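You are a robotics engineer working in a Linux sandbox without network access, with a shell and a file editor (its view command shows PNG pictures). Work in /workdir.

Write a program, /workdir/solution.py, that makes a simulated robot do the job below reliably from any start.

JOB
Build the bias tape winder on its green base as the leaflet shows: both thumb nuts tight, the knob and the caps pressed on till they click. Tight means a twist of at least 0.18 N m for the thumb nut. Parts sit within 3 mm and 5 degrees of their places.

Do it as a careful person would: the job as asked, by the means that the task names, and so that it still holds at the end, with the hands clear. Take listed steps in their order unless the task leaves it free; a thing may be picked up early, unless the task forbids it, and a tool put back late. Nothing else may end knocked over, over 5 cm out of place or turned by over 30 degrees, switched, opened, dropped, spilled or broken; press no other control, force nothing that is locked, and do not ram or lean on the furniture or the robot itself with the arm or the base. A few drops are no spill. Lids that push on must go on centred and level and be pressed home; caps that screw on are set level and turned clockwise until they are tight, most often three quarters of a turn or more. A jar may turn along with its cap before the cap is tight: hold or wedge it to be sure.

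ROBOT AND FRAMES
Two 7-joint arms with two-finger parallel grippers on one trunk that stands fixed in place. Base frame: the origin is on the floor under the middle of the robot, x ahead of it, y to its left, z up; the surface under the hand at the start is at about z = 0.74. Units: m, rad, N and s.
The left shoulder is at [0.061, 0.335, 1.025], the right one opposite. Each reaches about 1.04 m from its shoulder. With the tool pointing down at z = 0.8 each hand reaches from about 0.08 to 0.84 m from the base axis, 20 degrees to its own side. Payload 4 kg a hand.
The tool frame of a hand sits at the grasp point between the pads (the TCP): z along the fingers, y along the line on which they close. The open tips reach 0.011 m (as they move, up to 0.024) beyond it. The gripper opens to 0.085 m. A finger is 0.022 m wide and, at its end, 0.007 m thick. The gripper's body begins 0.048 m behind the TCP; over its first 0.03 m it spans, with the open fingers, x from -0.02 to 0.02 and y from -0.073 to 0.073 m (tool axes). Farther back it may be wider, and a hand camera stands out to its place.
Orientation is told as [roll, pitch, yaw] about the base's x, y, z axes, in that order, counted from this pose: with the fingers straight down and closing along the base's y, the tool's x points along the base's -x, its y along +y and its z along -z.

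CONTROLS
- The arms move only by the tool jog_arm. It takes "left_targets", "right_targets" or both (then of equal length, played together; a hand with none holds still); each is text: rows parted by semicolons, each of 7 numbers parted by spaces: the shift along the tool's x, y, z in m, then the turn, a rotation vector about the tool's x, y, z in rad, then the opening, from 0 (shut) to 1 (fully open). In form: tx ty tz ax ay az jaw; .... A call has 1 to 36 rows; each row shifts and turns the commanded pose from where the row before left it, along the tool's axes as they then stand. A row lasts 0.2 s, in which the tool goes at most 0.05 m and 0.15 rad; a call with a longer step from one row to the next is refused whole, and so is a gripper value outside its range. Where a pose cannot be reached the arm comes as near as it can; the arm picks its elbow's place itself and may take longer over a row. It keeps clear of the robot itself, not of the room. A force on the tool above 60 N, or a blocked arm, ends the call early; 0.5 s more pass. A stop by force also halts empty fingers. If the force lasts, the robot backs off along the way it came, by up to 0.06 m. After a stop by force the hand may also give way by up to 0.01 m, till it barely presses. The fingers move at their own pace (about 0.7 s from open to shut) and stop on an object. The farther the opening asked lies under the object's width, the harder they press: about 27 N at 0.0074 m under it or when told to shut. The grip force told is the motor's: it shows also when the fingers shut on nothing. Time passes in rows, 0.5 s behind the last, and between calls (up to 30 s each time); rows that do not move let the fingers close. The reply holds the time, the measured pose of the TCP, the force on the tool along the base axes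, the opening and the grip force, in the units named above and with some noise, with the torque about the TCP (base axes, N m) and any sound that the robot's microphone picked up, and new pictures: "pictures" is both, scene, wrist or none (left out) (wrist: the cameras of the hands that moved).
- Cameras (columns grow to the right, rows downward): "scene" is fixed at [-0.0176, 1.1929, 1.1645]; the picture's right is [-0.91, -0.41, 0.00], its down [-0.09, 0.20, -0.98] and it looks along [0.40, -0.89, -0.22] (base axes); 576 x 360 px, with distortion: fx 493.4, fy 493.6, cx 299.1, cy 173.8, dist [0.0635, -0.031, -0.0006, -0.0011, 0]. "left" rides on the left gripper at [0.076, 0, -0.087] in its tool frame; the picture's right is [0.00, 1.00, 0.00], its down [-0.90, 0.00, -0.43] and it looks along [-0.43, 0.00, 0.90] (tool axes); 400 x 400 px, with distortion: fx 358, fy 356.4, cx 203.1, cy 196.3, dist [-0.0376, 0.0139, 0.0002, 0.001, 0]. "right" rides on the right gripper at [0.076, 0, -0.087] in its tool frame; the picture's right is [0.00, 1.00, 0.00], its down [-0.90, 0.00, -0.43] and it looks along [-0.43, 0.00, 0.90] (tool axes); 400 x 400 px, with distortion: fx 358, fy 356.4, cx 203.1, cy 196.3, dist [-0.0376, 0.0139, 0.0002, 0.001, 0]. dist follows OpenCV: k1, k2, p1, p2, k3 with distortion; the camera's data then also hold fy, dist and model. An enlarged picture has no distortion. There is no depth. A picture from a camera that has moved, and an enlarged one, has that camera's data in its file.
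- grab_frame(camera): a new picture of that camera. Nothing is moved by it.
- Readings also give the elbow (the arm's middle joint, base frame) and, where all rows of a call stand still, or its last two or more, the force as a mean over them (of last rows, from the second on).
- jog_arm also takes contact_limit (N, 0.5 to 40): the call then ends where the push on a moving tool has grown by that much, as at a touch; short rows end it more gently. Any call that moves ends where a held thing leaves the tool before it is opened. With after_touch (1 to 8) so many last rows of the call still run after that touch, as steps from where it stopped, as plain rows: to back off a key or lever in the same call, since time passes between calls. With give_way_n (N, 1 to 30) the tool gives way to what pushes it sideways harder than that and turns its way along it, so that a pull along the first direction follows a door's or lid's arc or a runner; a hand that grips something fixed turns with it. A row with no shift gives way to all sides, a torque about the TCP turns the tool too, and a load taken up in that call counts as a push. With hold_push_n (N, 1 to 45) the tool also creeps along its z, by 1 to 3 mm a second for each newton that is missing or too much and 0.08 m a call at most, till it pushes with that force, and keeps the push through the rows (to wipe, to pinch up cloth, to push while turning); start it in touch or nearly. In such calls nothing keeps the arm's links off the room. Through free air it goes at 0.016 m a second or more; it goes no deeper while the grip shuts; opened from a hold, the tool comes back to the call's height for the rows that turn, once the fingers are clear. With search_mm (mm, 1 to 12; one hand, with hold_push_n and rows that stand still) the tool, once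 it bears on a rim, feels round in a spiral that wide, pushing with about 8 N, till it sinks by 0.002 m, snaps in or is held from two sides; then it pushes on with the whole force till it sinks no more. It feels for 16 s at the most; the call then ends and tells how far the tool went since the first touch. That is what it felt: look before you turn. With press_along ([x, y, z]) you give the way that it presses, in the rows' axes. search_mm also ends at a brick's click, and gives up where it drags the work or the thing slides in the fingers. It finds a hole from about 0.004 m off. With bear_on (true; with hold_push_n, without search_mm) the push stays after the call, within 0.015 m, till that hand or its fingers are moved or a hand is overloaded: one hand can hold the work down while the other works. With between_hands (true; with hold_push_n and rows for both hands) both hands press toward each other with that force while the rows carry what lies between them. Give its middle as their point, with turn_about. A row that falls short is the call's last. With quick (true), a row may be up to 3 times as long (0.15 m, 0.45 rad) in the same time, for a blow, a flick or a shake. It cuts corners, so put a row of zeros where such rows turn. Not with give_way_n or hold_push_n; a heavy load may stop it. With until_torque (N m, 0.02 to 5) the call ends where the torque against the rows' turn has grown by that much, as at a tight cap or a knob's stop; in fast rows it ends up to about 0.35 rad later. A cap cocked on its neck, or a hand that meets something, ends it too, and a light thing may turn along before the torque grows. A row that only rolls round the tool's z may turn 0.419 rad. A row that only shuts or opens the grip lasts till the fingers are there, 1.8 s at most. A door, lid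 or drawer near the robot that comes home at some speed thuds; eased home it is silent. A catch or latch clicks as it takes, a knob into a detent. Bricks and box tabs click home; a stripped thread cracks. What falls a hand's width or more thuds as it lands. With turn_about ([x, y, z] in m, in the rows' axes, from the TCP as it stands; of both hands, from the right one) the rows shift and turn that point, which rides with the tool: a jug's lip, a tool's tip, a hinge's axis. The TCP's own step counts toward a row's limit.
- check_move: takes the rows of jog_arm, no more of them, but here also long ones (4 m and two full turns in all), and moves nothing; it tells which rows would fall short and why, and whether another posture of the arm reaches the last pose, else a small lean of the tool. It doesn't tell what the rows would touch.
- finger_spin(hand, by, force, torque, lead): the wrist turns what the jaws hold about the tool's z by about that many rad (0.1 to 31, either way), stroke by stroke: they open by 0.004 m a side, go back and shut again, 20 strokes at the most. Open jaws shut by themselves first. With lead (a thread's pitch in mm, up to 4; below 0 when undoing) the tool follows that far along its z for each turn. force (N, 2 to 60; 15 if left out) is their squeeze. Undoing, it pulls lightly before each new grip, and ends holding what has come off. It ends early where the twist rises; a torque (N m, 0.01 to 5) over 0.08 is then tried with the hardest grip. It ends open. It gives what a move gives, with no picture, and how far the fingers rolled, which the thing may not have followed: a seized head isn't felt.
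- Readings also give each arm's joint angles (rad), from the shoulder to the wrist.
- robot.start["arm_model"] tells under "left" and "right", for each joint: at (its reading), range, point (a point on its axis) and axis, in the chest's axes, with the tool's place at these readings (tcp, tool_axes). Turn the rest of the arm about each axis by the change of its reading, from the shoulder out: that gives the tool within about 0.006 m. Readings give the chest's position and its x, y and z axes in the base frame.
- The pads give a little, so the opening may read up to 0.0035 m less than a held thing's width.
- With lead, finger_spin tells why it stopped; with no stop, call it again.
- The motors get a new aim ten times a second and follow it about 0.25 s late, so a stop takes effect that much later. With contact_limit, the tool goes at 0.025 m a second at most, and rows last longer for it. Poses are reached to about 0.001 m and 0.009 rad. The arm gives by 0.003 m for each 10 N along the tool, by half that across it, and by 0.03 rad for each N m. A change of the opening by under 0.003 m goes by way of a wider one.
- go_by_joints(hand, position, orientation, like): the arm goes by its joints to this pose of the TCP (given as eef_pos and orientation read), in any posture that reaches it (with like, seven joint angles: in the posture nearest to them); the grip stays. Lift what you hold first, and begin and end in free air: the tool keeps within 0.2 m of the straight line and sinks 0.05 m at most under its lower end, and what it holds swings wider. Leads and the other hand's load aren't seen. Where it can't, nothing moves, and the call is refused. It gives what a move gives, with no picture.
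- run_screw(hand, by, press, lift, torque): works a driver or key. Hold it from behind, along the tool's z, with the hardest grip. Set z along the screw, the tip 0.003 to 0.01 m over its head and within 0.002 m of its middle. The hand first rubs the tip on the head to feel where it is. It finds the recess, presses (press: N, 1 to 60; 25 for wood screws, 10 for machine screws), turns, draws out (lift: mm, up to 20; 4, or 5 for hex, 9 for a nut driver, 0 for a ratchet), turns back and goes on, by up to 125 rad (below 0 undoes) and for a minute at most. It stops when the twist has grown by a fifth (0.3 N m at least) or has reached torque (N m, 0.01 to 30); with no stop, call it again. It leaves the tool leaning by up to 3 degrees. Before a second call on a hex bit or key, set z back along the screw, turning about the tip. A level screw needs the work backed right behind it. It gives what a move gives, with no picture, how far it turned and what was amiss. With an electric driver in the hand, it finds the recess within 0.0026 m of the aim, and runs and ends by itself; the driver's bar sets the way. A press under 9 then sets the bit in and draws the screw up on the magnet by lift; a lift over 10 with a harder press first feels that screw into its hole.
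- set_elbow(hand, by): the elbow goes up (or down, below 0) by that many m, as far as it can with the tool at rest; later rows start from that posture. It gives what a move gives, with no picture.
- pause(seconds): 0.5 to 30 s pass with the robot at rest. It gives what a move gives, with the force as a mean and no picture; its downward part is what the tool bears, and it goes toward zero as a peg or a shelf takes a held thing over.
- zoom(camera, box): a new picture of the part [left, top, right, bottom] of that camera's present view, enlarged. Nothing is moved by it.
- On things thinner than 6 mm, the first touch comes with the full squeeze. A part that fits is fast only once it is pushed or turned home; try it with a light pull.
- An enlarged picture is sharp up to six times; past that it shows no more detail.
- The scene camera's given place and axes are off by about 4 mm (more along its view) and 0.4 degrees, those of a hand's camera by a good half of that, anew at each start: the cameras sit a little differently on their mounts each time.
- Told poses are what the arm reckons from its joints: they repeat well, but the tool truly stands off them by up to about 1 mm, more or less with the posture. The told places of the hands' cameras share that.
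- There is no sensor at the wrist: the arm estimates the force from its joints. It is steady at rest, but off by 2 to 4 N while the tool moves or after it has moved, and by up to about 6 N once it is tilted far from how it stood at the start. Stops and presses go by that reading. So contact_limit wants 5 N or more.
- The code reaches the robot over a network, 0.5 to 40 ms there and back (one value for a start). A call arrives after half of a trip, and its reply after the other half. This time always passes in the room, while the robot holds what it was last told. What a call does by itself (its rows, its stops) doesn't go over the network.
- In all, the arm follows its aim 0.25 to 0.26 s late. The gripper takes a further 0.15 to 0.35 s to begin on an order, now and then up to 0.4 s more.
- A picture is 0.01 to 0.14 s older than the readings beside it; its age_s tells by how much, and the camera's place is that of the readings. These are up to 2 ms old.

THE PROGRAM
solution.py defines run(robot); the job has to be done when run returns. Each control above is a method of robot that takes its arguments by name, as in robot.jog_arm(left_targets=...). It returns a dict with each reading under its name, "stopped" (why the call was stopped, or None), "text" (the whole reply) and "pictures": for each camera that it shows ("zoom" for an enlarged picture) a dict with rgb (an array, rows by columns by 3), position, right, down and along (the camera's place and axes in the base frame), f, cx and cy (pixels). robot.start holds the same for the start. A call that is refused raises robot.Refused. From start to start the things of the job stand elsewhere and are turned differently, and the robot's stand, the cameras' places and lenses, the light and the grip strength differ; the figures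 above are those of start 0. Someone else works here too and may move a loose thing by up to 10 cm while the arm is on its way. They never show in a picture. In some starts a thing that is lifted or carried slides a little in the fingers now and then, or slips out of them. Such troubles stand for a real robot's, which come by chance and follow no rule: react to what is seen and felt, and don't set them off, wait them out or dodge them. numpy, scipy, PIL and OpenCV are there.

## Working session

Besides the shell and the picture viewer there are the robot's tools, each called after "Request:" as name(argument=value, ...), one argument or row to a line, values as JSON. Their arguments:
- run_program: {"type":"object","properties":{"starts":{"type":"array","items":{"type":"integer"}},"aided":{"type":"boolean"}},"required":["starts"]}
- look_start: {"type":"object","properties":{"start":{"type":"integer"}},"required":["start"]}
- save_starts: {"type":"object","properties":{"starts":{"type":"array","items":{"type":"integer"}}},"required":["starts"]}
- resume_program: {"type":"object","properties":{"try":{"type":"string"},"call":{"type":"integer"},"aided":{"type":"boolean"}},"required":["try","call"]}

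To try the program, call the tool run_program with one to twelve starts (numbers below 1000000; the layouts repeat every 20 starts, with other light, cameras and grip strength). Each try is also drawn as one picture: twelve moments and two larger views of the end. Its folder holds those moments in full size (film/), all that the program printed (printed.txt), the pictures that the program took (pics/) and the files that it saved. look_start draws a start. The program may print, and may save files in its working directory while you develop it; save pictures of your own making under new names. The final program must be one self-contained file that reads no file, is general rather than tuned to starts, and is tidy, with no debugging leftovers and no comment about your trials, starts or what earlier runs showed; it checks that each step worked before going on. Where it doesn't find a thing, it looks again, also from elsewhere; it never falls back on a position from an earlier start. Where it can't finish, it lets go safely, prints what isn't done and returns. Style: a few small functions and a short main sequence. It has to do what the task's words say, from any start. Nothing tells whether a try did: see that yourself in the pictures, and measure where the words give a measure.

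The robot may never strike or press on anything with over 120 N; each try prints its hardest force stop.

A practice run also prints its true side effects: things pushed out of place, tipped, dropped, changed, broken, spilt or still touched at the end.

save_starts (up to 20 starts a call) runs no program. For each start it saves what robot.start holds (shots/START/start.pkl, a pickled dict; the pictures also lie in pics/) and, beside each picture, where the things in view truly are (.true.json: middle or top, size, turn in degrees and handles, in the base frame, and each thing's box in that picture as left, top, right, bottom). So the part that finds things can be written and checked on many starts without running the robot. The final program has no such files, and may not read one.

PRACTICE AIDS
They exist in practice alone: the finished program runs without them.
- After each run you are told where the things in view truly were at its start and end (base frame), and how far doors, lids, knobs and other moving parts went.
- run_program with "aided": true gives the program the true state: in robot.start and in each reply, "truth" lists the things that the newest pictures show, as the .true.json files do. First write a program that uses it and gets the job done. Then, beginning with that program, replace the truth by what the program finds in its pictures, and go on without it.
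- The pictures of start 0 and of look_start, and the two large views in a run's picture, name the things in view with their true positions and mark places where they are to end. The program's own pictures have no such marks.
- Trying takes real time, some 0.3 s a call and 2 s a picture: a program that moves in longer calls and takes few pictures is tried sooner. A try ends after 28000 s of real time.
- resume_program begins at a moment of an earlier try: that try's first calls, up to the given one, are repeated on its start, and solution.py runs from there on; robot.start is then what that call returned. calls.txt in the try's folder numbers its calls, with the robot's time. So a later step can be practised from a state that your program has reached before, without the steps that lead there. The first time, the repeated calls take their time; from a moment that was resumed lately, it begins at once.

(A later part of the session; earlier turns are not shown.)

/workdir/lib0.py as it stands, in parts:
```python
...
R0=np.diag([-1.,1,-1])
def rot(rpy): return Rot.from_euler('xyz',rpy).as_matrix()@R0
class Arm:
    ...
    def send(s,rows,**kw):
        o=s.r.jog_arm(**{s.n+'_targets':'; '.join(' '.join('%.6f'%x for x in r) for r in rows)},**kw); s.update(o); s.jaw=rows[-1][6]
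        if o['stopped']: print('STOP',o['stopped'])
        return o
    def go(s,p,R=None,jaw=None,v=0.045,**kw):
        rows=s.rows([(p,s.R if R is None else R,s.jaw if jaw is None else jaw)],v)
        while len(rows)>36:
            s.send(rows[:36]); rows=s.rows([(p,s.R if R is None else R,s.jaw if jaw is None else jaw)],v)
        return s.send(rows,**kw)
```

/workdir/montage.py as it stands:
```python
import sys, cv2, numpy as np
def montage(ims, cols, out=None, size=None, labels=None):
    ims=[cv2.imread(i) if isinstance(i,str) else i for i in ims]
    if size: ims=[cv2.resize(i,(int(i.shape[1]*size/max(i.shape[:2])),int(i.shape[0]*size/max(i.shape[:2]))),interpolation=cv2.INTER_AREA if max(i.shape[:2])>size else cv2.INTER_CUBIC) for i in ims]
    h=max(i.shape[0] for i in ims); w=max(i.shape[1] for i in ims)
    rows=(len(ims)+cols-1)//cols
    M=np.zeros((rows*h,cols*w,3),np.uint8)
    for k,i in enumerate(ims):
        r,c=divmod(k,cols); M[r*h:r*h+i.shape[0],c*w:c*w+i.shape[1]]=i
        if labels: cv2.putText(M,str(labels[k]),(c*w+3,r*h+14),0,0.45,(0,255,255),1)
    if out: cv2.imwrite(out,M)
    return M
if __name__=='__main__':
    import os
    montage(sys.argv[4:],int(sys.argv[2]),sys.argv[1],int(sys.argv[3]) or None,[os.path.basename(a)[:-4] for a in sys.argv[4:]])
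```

Request:
run_program(
  starts=[0],
  aided=true,
)

```text
start 0: the program ran to its end; ended at 5 s after 22 calls; force stops 0; side effects: none; picture: runs/003_start0/film.png
truly, at the start (base frame, m): thrust collar middle [0.398, 0.368, 0.745], turned -70.0 degrees; thrust collar middle [0.737, 0.205, 0.745], turned -124.0 degrees; thrust collar middle [0.36, 0.06, 0.745], turned -48.0 degrees; large gear middle [0.463, 0.217, 0.762], turned 104.0 degrees; idler gear middle [0.637, 0.156, 0.751], turned 45.0 degrees; small gear middle [0.337, 0.358, 0.762], turned -146.0 degrees; bridge pillar middle [0.343, 0.264, 0.756], turned 44.0 degrees; bridge pillar middle [0.549, 0.171, 0.756], turned -128.0 degrees; bridge plate middle [0.613, -0.08, 0.744], turned 61.0 degrees; crank arm middle [0.353, -0.031, 0.756], turned 52.0 degrees; lower reel flange middle [0.663, -0.414, 0.748], turned -167.0 degrees; reel core middle [0.611, -0.294, 0.752], turned -103.0 degrees; upper reel flange middle [0.463, -0.312, 0.748], turned 12.0 degrees; guide roller middle [0.379, -0.307, 0.756], turned 17.0 degrees; thumb nut middle [0.322, 0.131, 0.748], turned -155.0 degrees; thumb nut middle [0.336, -0.149, 0.748], turned 147.0 degrees
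truly, at the end (base frame, m): thrust collar middle [0.398, 0.368, 0.745], turned -70.0 degrees; thrust collar middle [0.737, 0.205, 0.745], turned -124.0 degrees; thrust collar middle [0.36, 0.06, 0.745], turned -48.0 degrees; large gear middle [0.463, 0.217, 0.762], turned 104.0 degrees; idler gear middle [0.637, 0.156, 0.751], turned 45.0 degrees; small gear middle [0.337, 0.358, 0.762], turned -146.0 degrees; bridge pillar middle [0.343, 0.264, 0.756], turned 44.0 degrees; bridge pillar middle [0.549, 0.171, 0.756], turned -128.0 degrees; bridge plate middle [0.613, -0.08, 0.744], turned 61.0 degrees; crank arm middle [0.353, -0.031, 0.756], turned 52.0 degrees; lower reel flange middle [0.663, -0.414, 0.748], turned -167.0 degrees; reel core middle [0.611, -0.294, 0.752], turned -103.0 degrees; upper reel flange middle [0.463, -0.312, 0.748], turned 12.0 degrees; guide roller middle [0.379, -0.307, 0.756], turned 17.0 degrees; thumb nut middle [0.322, 0.131, 0.748], turned -155.0 degrees; thumb nut middle [0.336, -0.149, 0.748], turned 147.0 degrees
```

View /workdir/runs/003_start0/leaf.png

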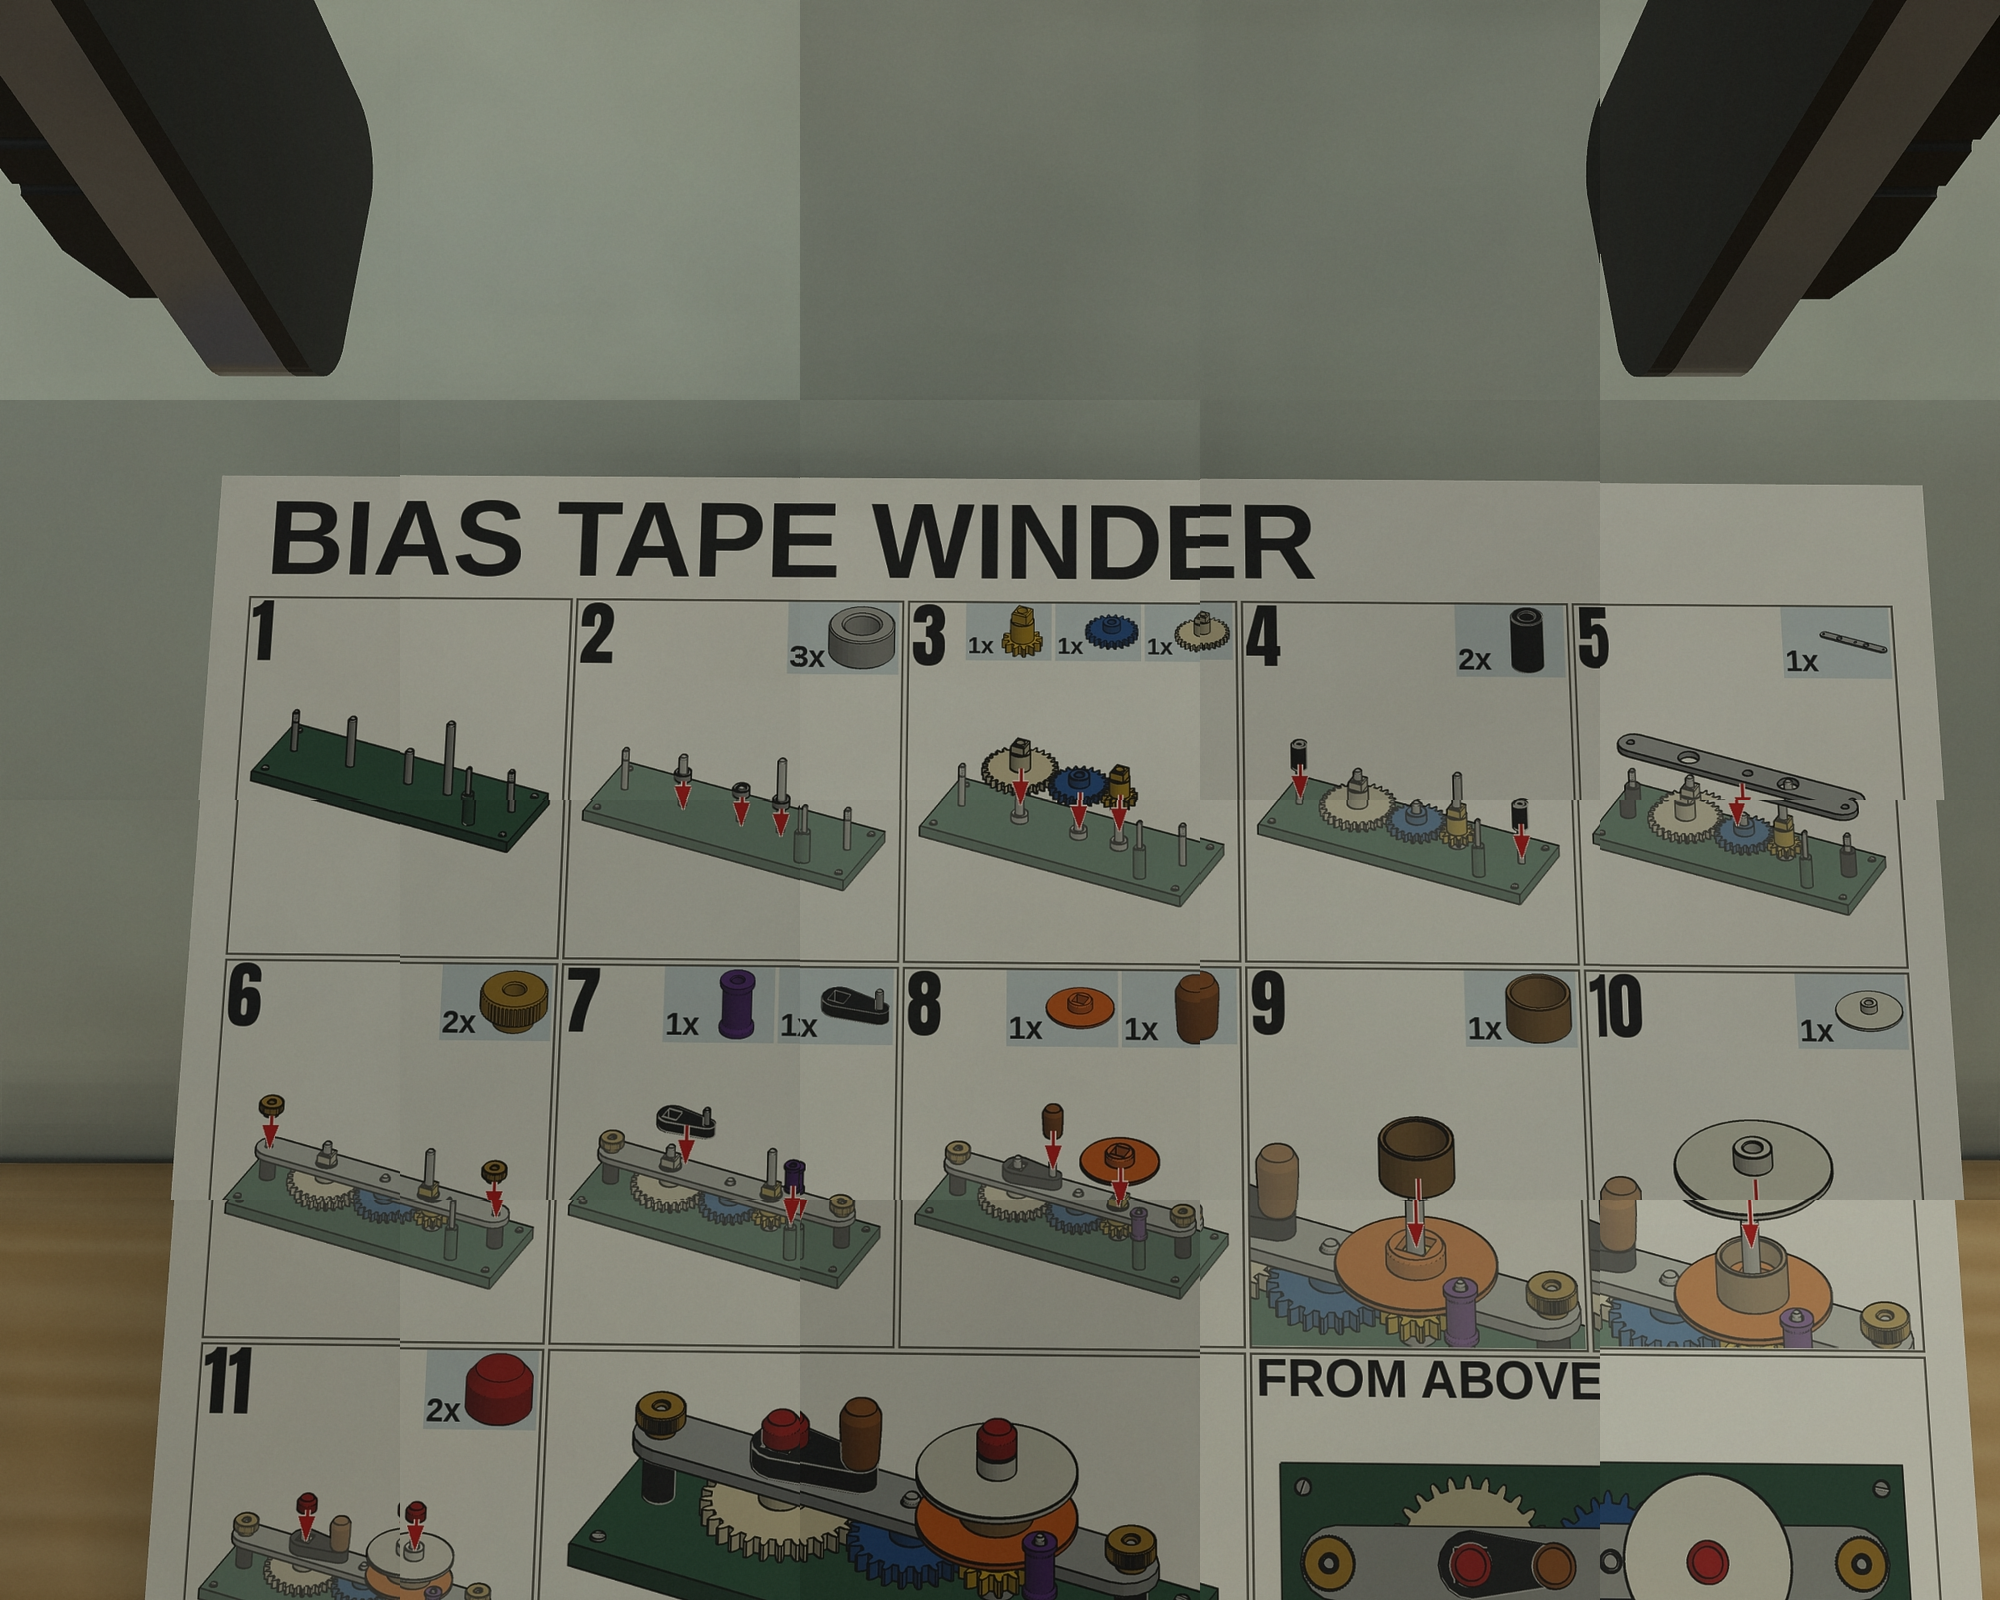

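```bash
cd /workdir; python3 - <<'E'
import json,pickle,collections,numpy as np,cv2
from montage import montage
S=collections.defaultdict(set); P=collections.defaultdict(list)
ims=[]
for s in range(20):
    t=json.load(open(f'/workdir/shots/{s}/pics/000_scene.true.json'))['things']
    for x in t:
        S[x['name']].add((tuple(x['size']),x['tilt'])); P[x['name']].append(x['centre'][:2]+[x['yaw']])
    d=pickle.load(open(f'/workdir/shots/{s}/start.pkl','rb'))
    # ortho from scene
    X,Y=np.meshgrid(np.arange(0.95,0.15,-0.0025),np.arange(0.65,-0.65,-0.0025),indexing='ij')
    Pts=np.stack([X,Y,X*0+0.745],-1)
    im=np.zeros(X.shape+(3,),np.uint8)
    for c in ['scene','left','right']:
        p=d['pictures'][c]; q=Pts-p['position']; z=q@p['along']; u=q@p['right']/z; v=q@p['down']/z; r2=u*u+v*v; k=p['dist']; g=1+k[0]*r2+k[1]*r2*r2
        U=(u*g*p['f']+p['cx']).astype('f4'); V=(v*g*p['fy']+p['cy']).astype('f4')
        w=cv2.remap(p['rgb'][...,::-1].copy(),U,V,1); m=(U>0)&(V>0)&(U<p['rgb'].shape[1]-1)&(V<(p['rgb'].shape[0]-1 if c=='scene' else 245))&(r2<1)
        im[m]=w[m]
    ims.append(im)
for k in S: print(k,S[k],np.min(P[k],0),np.max(P[k],0))
print(np.array(P['bridge plate']))
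montage(ims,4,'v/a.png',labels=list(range(20)))
E
```

```text
thrust collar {((0.02, 0.02, 0.01), 0)} [ 2.31e-01 -1.19e-01 -1.71e+02] [  0.748   0.5   179.   ]
large gear {((0.089, 0.089, 0.045), 0)} [ 3.67e-01  1.40e-01 -1.60e+02] [  0.613   0.428 169.   ]
idler gear {((0.071, 0.071, 0.022), 0)} [ 3.06e-01  1.45e-01 -1.50e+02] [  0.833   0.445 169.   ]
small gear {((0.041, 0.041, 0.045), 0)} [ 3.11e-01  9.10e-02 -1.80e+02] [  0.689   0.466 161.   ]
bridge pillar {((0.018, 0.018, 0.033), 0)} [ 2.86e-01 -4.00e-03 -1.56e+02] [  0.754   0.526 179.   ]
bridge plate {((0.315, 0.038, 0.008), 0)} [   0.585   -0.203 -110.   ] [  0.716   0.175 102.   ]
crank arm {((0.071, 0.034, 0.033), 0)} [   0.259   -0.306 -179.   ] [  0.588   0.333 157.   ]
lower reel flange {((0.09, 0.09, 0.016), 0)} [   0.347   -0.508 -177.   ] [ 6.63e-01 -1.55e-01  1.77e+02]
reel core {((0.041, 0.041, 0.025), 0)} [   0.383   -0.513 -167.   ] [8.15e-01 4.70e-02 1.67e+02]
upper reel flange {((0.09, 0.09, 0.016), 0)} [   0.338   -0.42  -159.   ] [ 7.60e-01 -1.02e-01  1.80e+02]
guide roller {((0.018, 0.018, 0.032), 0)} [   0.31    -0.513 -178.   ] [ 7.12e-01 -6.00e-03  1.78e+02]
thumb nut {((0.028, 0.028, 0.016), 0)} [   0.307   -0.231 -177.   ] [  0.728   0.423 178.   ]
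[[ 6.13e-01 -8.00e-02  6.10e+01]
 [ 6.05e-01 -5.90e-02 -9.00e+01]
 [ 7.09e-01  1.21e-01 -9.10e+01]
 [ 6.88e-01  4.90e-02 -8.00e+01]
 [ 7.16e-01 -2.03e-01  8.90e+01]
 [ 6.08e-01 -3.50e-02 -8.90e+01]
 [ 6.48e-01 -1.90e-02 -8.70e+01]
 [ 6.62e-01  6.10e-02  8.30e+01]
 [ 6.67e-01  2.00e-03 -9.40e+01]
 [ 6.53e-01  1.30e-02 -9.90e+01]
 [ 6.86e-01 -7.70e-02 -9.00e+01]
 [ 7.06e-01  7.70e-02  1.02e+02]
 [ 6.52e-01  6.00e-02 -9.00e+01]
 [ 6.48e-01 -2.60e-02  7.50e+01]
 [ 6.87e-01 -1.21e-01 -9.20e+01]
 [ 6.19e-01  5.10e-02 -9.40e+01]
 [ 7.11e-01  1.75e-01 -7.50e+01]
 [ 5.85e-01 -4.00e-02 -9.80e+01]
 [ 6.36e-01 -1.26e-01 -8.30e+01]
 [ 6.01e-01  1.50e-02 -1.10e+02]]
```

View /workdir/v/a.png

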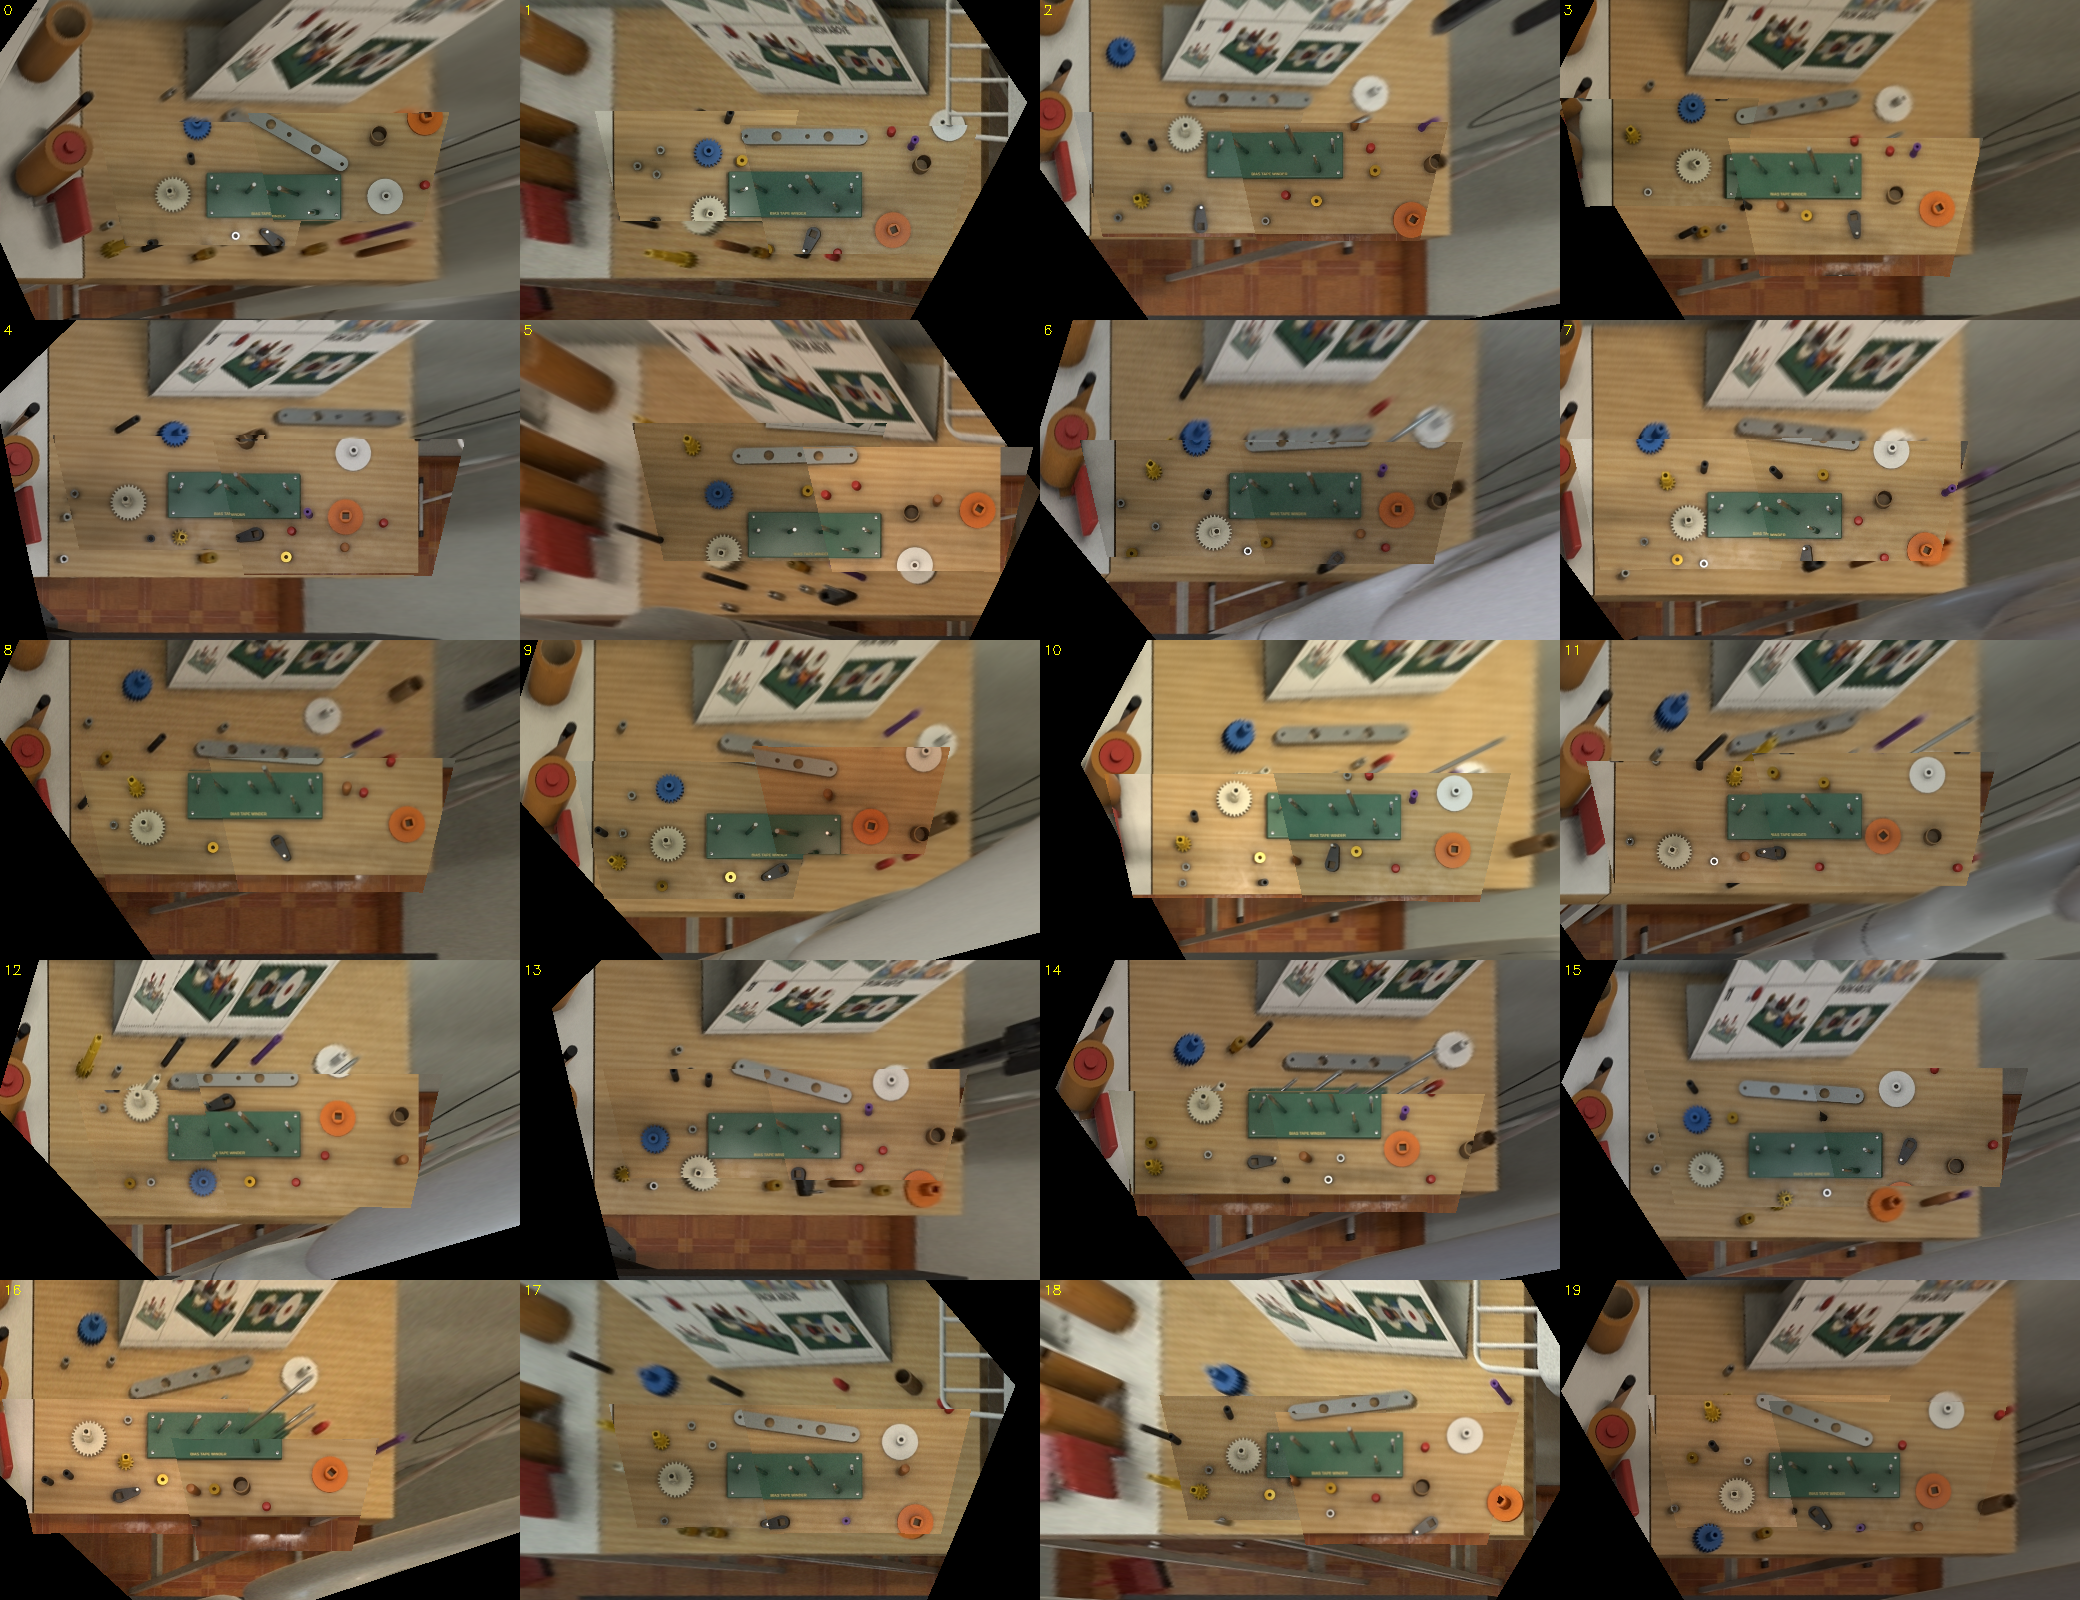

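```bash
cd /workdir; cat >> lib0.py <<'E'
def proj(pic,P):
    q=np.asarray(P,float)-pic['position']; z=q@pic['along']
    return np.stack([q@pic['right']/z*pic['f']+pic['cx'],q@pic['down']/z*pic.get('fy',pic['f'])+pic['cy']],-1)
def campose(arm):
    s=arm.r.start; p0=np.array(s[arm.n+'_eef_pos']); Q=arm.R@rot(s[arm.n+'_orientation']).T; c=dict(s['pictures'][arm.n])
    c['position']=arm.p+Q@(c['position']-p0)
    for k in('right','down','along'): c[k]=Q@c[k]
    return c
def zoomat(arm,P,r):
    c=campose(arm); u=proj(c,P); h=max(33,r*c['f']/((np.array(P)-c['position'])@c['along'])); h=min(h,200)
    u=np.clip(u,h,400-h)
    return arm.r.zoom(camera=arm.n,box=[int(u[0]-h),int(u[1]-h),int(u[0]-h)+int(2*h),int(u[1]-h)+int(2*h)])['pictures']['zoom']
def aim(arm,P,dist,rpy,**kw):
    R=rot(rpy); along=R@np.array([-0.43,0,0.903]); c=np.array(P)-dist*along
    return arm.go(c-R@np.array([0.076,0,-0.087]),R,**kw)
E
cat lib0.py > solution.py; cat >> solution.py <<'E'
def run(robot):
    L=Arm(robot,'left'); R=Arm(robot,'right')
    T=robot.start['truth']
    R.go([0.4,-0.4,1.1])
    L.go([0.45,0.1,0.95])
    def pr(tag,a): print(tag,a.o['clock'],a.p,a.o[a.n+'_orientation'],a.o[a.n+'_force'],a.o[a.n+'_torque'])
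    pr('go',L)
    for i in range(3): L.send([[0,0,0,0,0,0,1]]); pr('zero',L)
    for i in range(6): L.send([[0.0002,0,0,0,0,0,1]]); pr('x-0.2',L)
    for i in range(6): L.send([[-0.0002,0,0,0,0,0,1]]); pr('x+0.2',L)
    for i in range(3):
        L.send([[0,0.04,0,0,0,0,1]]*2); pr('y+',L)
        L.send([[0,-0.04,0,0,0,0,1]]*2); pr('y-',L)
    for i in range(2):
        L.send([[0,0,-0.04,0,0,0,1]]*2); pr('z+',L)
        L.send([[0,0,0.04,0,0,0,1]]*2); pr('z-',L)
    done=set()
    for a in (L,R):
        for t in T:
            if t['name'] in done or (t['centre'][1]>0)!=(a is L): continue
            done.add(t['name'])
            if t['name']=='bridge plate':
                aim(a,t['centre'],0.33,[0,0.44,0]); zoomat(a,t['centre'],0.2)
            else:
                aim(a,t['centre'],0.25,[0,0.44,0]); zoomat(a,t['centre'],max(t['size'])*0.65)
            print(t['name'],a.o[a.n+'_joint angles'])
        a.go([0.4,0.4 if a is L else -0.4,1.1],R0)
E
```

```text
(no output)
```

Request:
run_program(
  starts=[2],
  aided=true,
)

```text
start 2: the program ran to its end; ended at 53 s after 53 calls; force stops 0; side effects: none; picture: runs/004_start2/film.png
truly, at the start (base frame, m): thrust collar middle [0.4, 0.09, 0.745], turned 52.0 degrees; thrust collar middle [0.478, 0.33, 0.745], turned -95.0 degrees; thrust collar middle [0.406, 0.453, 0.745], turned -145.0 degrees; large gear middle [0.613, 0.286, 0.762], turned -160.0 degrees; idler gear middle [0.827, 0.445, 0.751], turned 113.0 degrees; small gear middle [0.449, 0.396, 0.762], turned 11.0 degrees; bridge pillar middle [0.598, 0.43, 0.756], turned 59.0 degrees; bridge pillar middle [0.581, 0.366, 0.756], turned 87.0 degrees; bridge plate middle [0.709, 0.121, 0.744], turned -91.0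 degrees; crank arm middle [0.403, 0.249, 0.756], turned 1.0 degrees; lower reel flange middle [0.401, -0.273, 0.748], turned -121.0 degrees; reel core middle [0.539, -0.326, 0.752], turned -95.0 degrees; upper reel flange middle [0.727, -0.193, 0.748], turned -1.0 degrees; guide roller middle [0.632, -0.3, 0.756], turned 52.0 degrees; thumb nut middle [0.447, -0.037, 0.748], turned 83.0 degrees; thumb nut middle [0.521, -0.18, 0.748], turned -165.0 degrees
truly, at the end (base frame, m): thrust collar middle [0.4, 0.09, 0.745], turned 52.0 degrees; thrust collar middle [0.478, 0.33, 0.745], turned -95.0 degrees; thrust collar middle [0.406, 0.453, 0.745], turned -145.0 degrees; large gear middle [0.613, 0.286, 0.762], turned -160.0 degrees; idler gear middle [0.827, 0.445, 0.751], turned 113.0 degrees; small gear middle [0.449, 0.396, 0.762], turned 11.0 degrees; bridge pillar middle [0.598, 0.43, 0.756], turned 59.0 degrees; bridge pillar middle [0.581, 0.366, 0.756], turned 87.0 degrees; bridge plate middle [0.709, 0.121, 0.744], turned -91.0 degrees; crank arm middle [0.403, 0.249, 0.756], turned 1.0 degrees; lower reel flange middle [0.401, -0.273, 0.748], turned -121.0 degrees; reel core middle [0.539, -0.326, 0.752], turned -95.0 degrees; upper reel flange middle [0.727, -0.193, 0.748], turned -1.0 degrees; guide roller middle [0.632, -0.3, 0.756], turned 52.0 degrees; thumb nut middle [0.447, -0.037, 0.748], turned 83.0 degrees; thumb nut middle [0.521, -0.18, 0.748], turned -165.0 degrees
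2 [0.4496 0.0999 0.9494] [0.0, 0.0, 0.0] [-0.5, 0.4, -0.1] [-0.09, 0.02, 0.04]
x-0.2 9.9 [0.4496 0.0999 0.9494] [0.0, 0.0, 0.0] [-0.6, 0.2, -0.1] [-0.05, -0.01, 0.05]
x-0.2 10.6 [0.4484 0.1    0.9495] [0.0, 0.0, 0.0] [-0.4, 0.4, -0.3] [-0.08, 0.01, 0.1]
x-0.2 11.3 [0.4484 0.1    0.9495] [0.0, 0.0, 0.0] [-0.1, 0.3, -0.3] [-0.09, 0.03, 0.1]
x+0.2 12.0 [0.4484 0.1    0.9495] [0.0, 0.0, 0.0] [-0.2, 0.1, -0.6] [-0.04, -0.02, 0.08]
x+0.2 12.7 [0.4484 0.1    0.9495] [0.0, 0.0, 0.0] [-0.2, -0.1, -0.4] [-0.03, -0.01, 0.07]
x+0.2 13.4 [0.4496 0.1    0.9494] [0.0, 0.0, 0.0] [0.2, 0.1, 0.4] [-0.12, 0.1, 0.09]
x+0.2 14.1 [0.4493 0.1    0.9497] [0.0, 0.0, 0.0] [0.3, 0.1, 0.2] [-0.07, 0.08, 0.05]
x+0.2 14.8 [0.4494 0.1    0.9497] [0.0, 0.0, 0.0] [0.3, 0.1, 0.0] [-0.08, 0.1, 0.05]
x+0.2 15.5 [0.4493 0.1    0.9496] [0.0, 0.0, 0.0] [0.4, 0.3, 0.3] [-0.12, 0.08, 0.06]
y+ 16.4 [0.4493 0.1797 0.9495] [-0.003, -0.002, -0.002] [-0.2, 0.1, 0.2] [0.09, 0.17, 0.05]
y- 18.1 [0.45   0.1006 0.9497] [0.0, 0.0, 0.0] [0.0, 0.1, 0.7] [-0.27, 0.17, -0.02]
y+ 19.8 [0.4503 0.1793 0.9496] [0.0, 0.0, 0.0] [1.2, 1.4, 0.3] [-0.3, 0.25, 0.02]
y- 21.4 [0.4499 0.0992 0.9494] [0.0, 0.0, 0.0] [-0.6, 0.0, -0.1] [0.03, 0.04, 0.06]
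y+ 22.3 [0.45   0.1803 0.9502] [-0.003, -0.002, -0.002] [0.9, -0.3, 2.0] [-0.03, 0.05, 0.2]
y- 23.2 [0.4494 0.0998 0.9493] [0.003, 0.002, 0.002] [1.1, 0.9, 0.1] [-0.15, 0.29, 0.0]
z+ 24.1 [0.4498 0.0999 1.0298] [0.0, -0.002, 0.0] [1.2, 0.2, 0.2] [-0.03, 0.28, 0.1]
z- 25.0 [0.4498 0.0998 0.95  ] [0.002, 0.0, 0.0] [0.5, 1.1, 0.8] [-0.03, 0.11, 0.11]
z+ 25.9 [0.4499 0.1001 1.0297] [0.0, -0.002, -0.002] [-0.4, 0.8, 0.0] [-0.29, -0.06, -0.03]
z- 26.9 [0.4494 0.0992 0.9497] [0.002, 0.0, 0.0] [0.0, -0.8, 1.5] [-0.01, 0.1, -0.02]
thrust collar [-0.024, 0.991, -0.997, 1.344, 0.464, 1.496, 2.201]
large gear [0.042, 1.239, -0.162, 0.279, 0.101, 2.061, 3.039]
idler gear [0.054, 1.234, -0.063, 0.288, 0.021, 2.053, 3.06]
small gear [-0.328, 0.766, -0.375, 1.354, 0.25, 1.506, 3.061]
bridge pillar [-0.295, 1.265, -0.969, 0.449, 0.874, 2.053, 3.063]
bridge plate [-0.216, 1.255, -0.846, 0.389, 0.768, 2.056, 3.063]
crank arm [-0.38, 0.895, -1.009, 1.52, 0.494, 1.497, 2.433]
lower reel flange [-0.396, 0.862, -0.916, 1.548, 0.461, 1.463, 2.527]
reel core [-0.279, 1.084, -0.824, 0.913, 0.565, 1.796, 2.784]
upper reel flange [0.051, 1.26, -0.202, 0.271, 0.143, 2.051, 3.018]
guide roller [0.066, 1.262, -0.044, 0.253, 0.005, 2.059, 3.056]
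thumb nut [0.393, 0.916, -0.229, 1.052, -0.042, 1.557, 2.585]
```

```bash
cd /workdir; head -12 runs/004_start2/printed.txt; python3 montage.py v/a.png 4 0 runs/004_start2/pics/*zoom*.png
```

```text
go 4.9 [0.4496 0.1001 0.9486] [0.005, 0.002, 0.002] [0.1, 0.8, 0.6] [-0.21, 0.07, -0.06]
zero 5.6 [0.4496 0.0998 0.9494] [0.0, 0.0, 0.0] [-0.5, 0.4, 0.1] [-0.14, 0.02, 0.01]
zero 6.3 [0.4496 0.0999 0.9494] [0.0, 0.0, 0.0] [-0.8, 0.5, 0.0] [-0.13, -0.05, -0.01]
zero 7.0 [0.4496 0.0999 0.9494] [0.0, 0.0, 0.0] [-0.5, 0.5, 0.0] [-0.16, 0.0, 0.02]
x-0.2 7.7 [0.4496 0.0999 0.9494] [0.0, 0.0, 0.0] [-0.6, 0.4, -0.1] [-0.09, -0.02, 0.03]
x-0.2 8.4 [0.4496 0.0999 0.9494] [0.0, 0.0, 0.0] [-0.6, 0.4, -0.1] [-0.11, -0.02, 0.02]
x-0.2 9.2 [0.4496 0.0999 0.9494] [0.0, 0.0, 0.0] [-0.5, 0.4, -0.1] [-0.09, 0.02, 0.04]
x-0.2 9.9 [0.4496 0.0999 0.9494] [0.0, 0.0, 0.0] [-0.6, 0.2, -0.1] [-0.05, -0.01, 0.05]
x-0.2 10.6 [0.4484 0.1    0.9495] [0.0, 0.0, 0.0] [-0.4, 0.4, -0.3] [-0.08, 0.01, 0.1]
x-0.2 11.3 [0.4484 0.1    0.9495] [0.0, 0.0, 0.0] [-0.1, 0.3, -0.3] [-0.09, 0.03, 0.1]
x+0.2 12.0 [0.4484 0.1    0.9495] [0.0, 0.0, 0.0] [-0.2, 0.1, -0.6] [-0.04, -0.02, 0.08]
x+0.2 12.7 [0.4484 0.1    0.9495] [0.0, 0.0, 0.0] [-0.2, -0.1, -0.4] [-0.03, -0.01, 0.07]
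```

View /workdir/v/a.png

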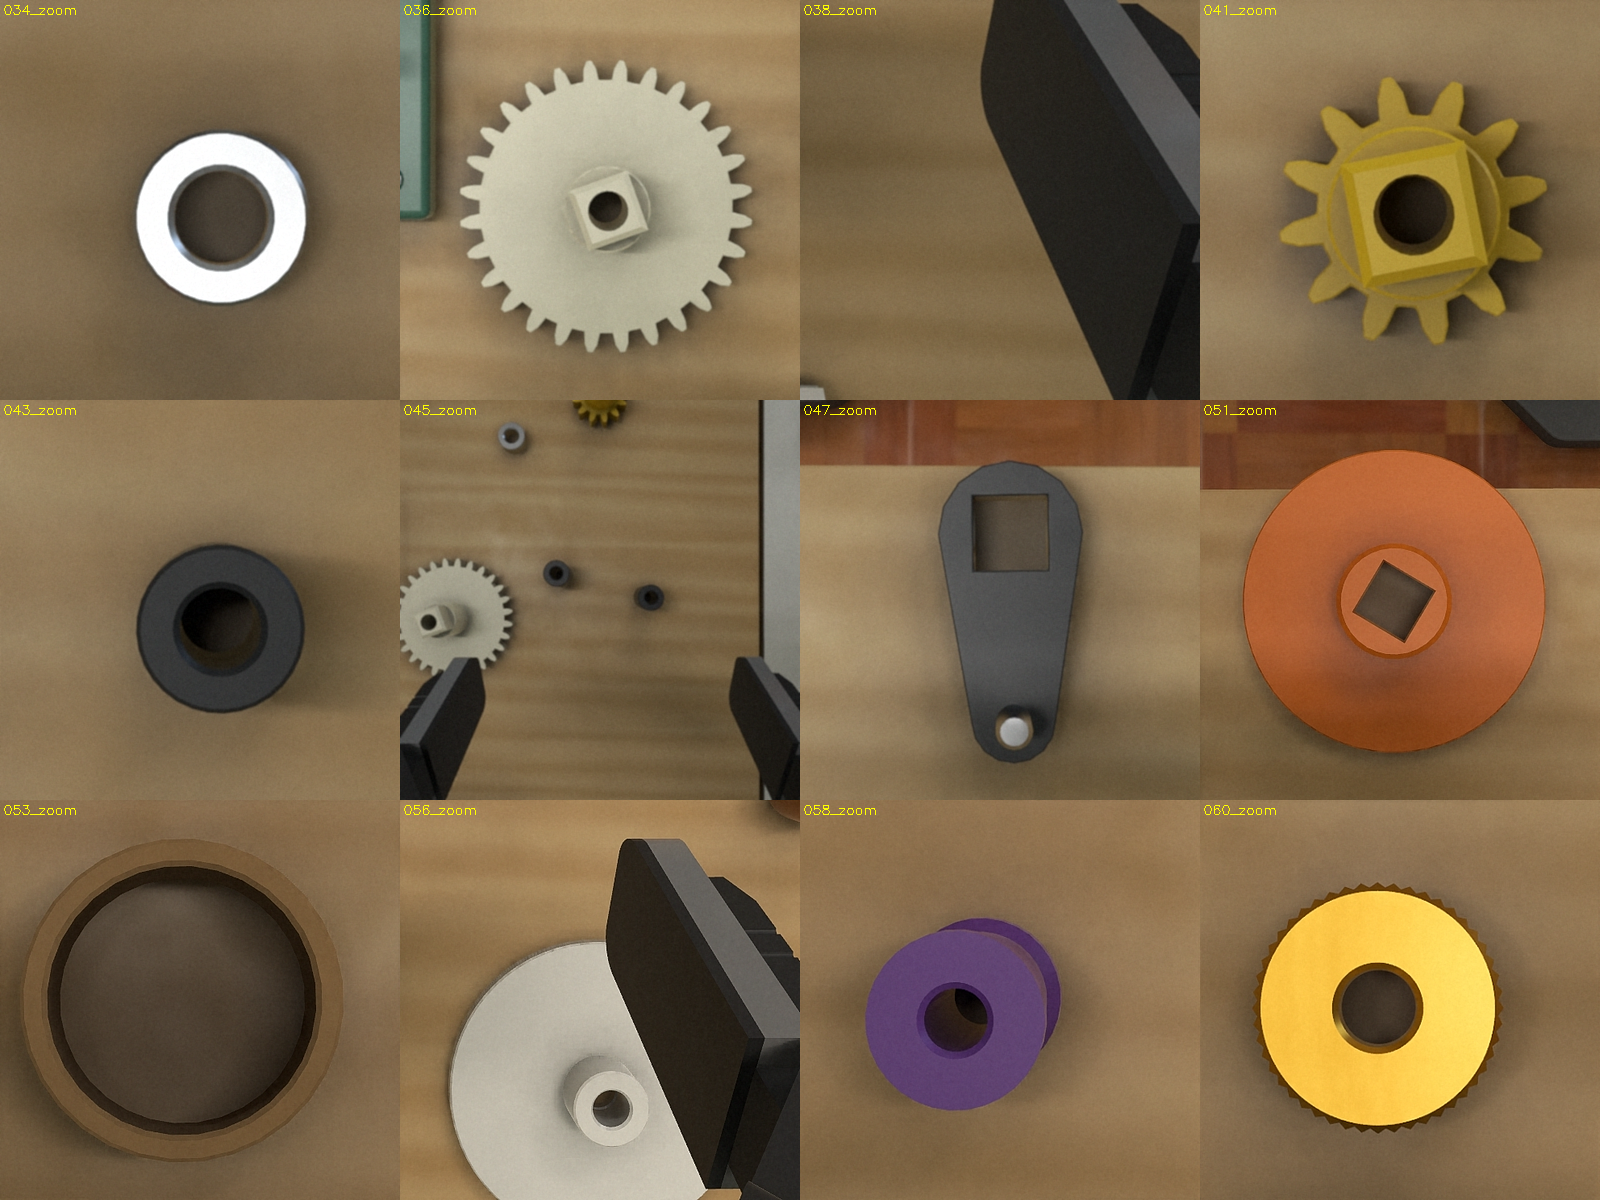

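```bash
cd /workdir; cat > lib0.py <<'E'
import numpy as np, cv2, pickle, time
from scipy.spatial.transform import Rotation as Rot
R0=np.diag([-1.,1,-1])
def rot(rpy): return Rot.from_euler('xyz',rpy).as_matrix()@R0
class Arm:
    def __init__(s,robot,name):
        s.r=robot; s.n=name; s.sg=1 if name=='left' else -1; s.cmd=np.zeros(6); s.update(robot.start); s.cmd=s.pose.copy(); s.jaw=min(1,robot.start[name+'_finger_gap']/0.085)
    def update(s,o):
        s.o=o; s.p=np.array(o[s.n+'_eef_pos']); e=np.array(o[s.n+'_orientation']); s.R=rot(e)
        e[2]+=2*np.pi*np.round((s.cmd[5]-e[2])/2/np.pi); s.pose=np.r_[s.p,e]
    def rows(s,q,jaw,v=0.045,w=0.14):
        a=s.cmd; n=max(1,int(np.ceil(max(np.linalg.norm(q[:3]-a[:3])/v,np.linalg.norm(q[3:]-a[3:])/w)))); out=[]
        W=np.linspace(a,q,n+1)
        for a,b in zip(W,W[1:]):
            R=rot(a[3:]); out.append([*(R.T@(b-a)[:3]),*Rot.from_matrix(R.T@rot(b[3:])).as_rotvec(),jaw])
        return out
    def send(s,rows,**kw):
        o=s.r.jog_arm(**{s.n+'_targets':'; '.join(' '.join('%.6f'%x for x in r) for r in rows)},**kw); s.update(o); s.jaw=rows[-1][6]
        if o['stopped']: print('STOP',o['stopped'])
        return o
    def go(s,p,e=None,jaw=None,v=0.045,w=0.14,wait=0,**kw):
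        q=np.r_[p,s.cmd[3:] if e is None else e]; jaw=s.jaw if jaw is None else jaw
        rows=s.rows(q,jaw,v,w)+[[0]*6+[jaw]]*wait; s.cmd=q
        for i in range(0,len(rows),36):
            o=s.send(rows[i:i+36],**kw)
            if o['stopped']: s.cmd=s.pose.copy(); break
        extra=[l for l in o['text'].split('\n') if not l.startswith(('left_','right_','clock','chest','left joints','right joints'))]
        if extra: print(extra)
        return o
    def phi(s,P): return np.arctan2(P[1]-0.335*s.sg,P[0]-0.06)
    def pr(a,tag): print(tag,a.o['clock'],'err',np.round((a.pose-a.cmd)*1e3,1),'z',a.p[2],a.o[a.n+'_force'],a.o[a.n+'_torque'],a.o[a.n+'_finger_gap'],a.o[a.n+'_finger_force'])
def proj(pic,P):
    q=np.asarray(P,float)-pic['position']; z=q@pic['along']
    return np.stack([q@pic['right']/z*pic['f']+pic['cx'],q@pic['down']/z*pic.get('fy',pic['f'])+pic['cy']],-1)
def campose(arm):
    s=arm.r.start; p0=np.array(s[arm.n+'_eef_pos']); Q=arm.R@rot(s[arm.n+'_orientation']).T; c=dict(s['pictures'][arm.n])
    c['position']=arm.p+Q@(c['position']-p0)
    for k in('right','down','along'): c[k]=Q@c[k]
    return c
LOG=[]
def zoomat(arm,P,r,tag=''):
    c=campose(arm); u=proj(c,P); h=max(33,r*c['f']/((np.array(P)-c['position'])@c['along'])); h=min(h,200)
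    u=np.clip(u,h,400-h); box=[int(u[0]-h),int(u[1]-h),int(u[0]-h)+int(2*h),int(u[1]-h)+int(2*h)]
    o=arm.r.zoom(camera=arm.n,box=box); arm.update(o)
    LOG.append(dict(tag=tag,arm=arm.n,pic=o['pictures']['zoom'],pose=arm.pose,box=box,P=P,j=o[arm.n+'_joint angles'],gap=o[arm.n+'_finger_gap']))
    return o['pictures']['zoom']
def aim(arm,P,dist,rpy,**kw):
    R=rot(rpy); along=R@np.array([-0.43,0,0.903]); c=np.array(P)-dist*along
    return arm.go(c-R@np.array([0.076,0,-0.087]),rpy,wait=3,**kw)
E
cat lib0.py > solution.py; cat >> solution.py <<'E'
def run(robot):
    L=Arm(robot,'left'); R=Arm(robot,'right')
    T=list(robot.start['truth'])+[dict(name='knob',centre=[0.495,-0.39,0.755],size=[0.04],yaw=0),dict(name='cap',centre=[0.535,-0.19,0.748],size=[0.03],yaw=0)]
    R.go([0.3,-0.45,1.1],[0,0,-1])
    done=set(); B=np.array([0.413,-0.087,0.78])
    for a in (L,R):
        for t in T:
            if t['name'] in done or (t['centre'][1]>-0.05)!=(a is L): continue
            done.add(t['name']); P=t['centre']; ph=a.phi(P); print(t['name'],P,t['yaw'])
            if t['name']=='bridge plate':
                aim(a,P,0.3,[0,0.44,a.sg*np.pi])
                for dy in (-0.13,-0.065,0,0.065,0.13): zoomat(a,np.array(P)+[0,dy,0],0.04,t['name'])
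            else:
                for pitch in (0.3,-0.6):
                    aim(a,P,0.24 if pitch>0 else 0.3,[0,pitch,ph+a.sg*np.pi/2*(2 if pitch>0 else 1)]); zoomat(a,P,max(t['size'])*0.7,t['name'])
        if a is R:
            for e,d in (([0,0.44,-np.pi],0.32),([0,0,0],0.33),([0,-0.5,0],0.33),([0,-0.1,-np.pi],0.33)):
                a.go([*a.cmd[:2],1.02])
                aim(a,B,d,e); zoomat(a,B,1,'basefull')
                for dy in (-0.14,-0.07,0,0.07,0.14): zoomat(a,B+[0,dy,0.01],0.06,'base')
        a.go([*a.cmd[:2],1.05])
        a.go([0.3,0.45*a.sg,1.1],[0,0,a.sg])
    pickle.dump(LOG,open('log.pkl','wb'))
E
```

```text
(no output)
```

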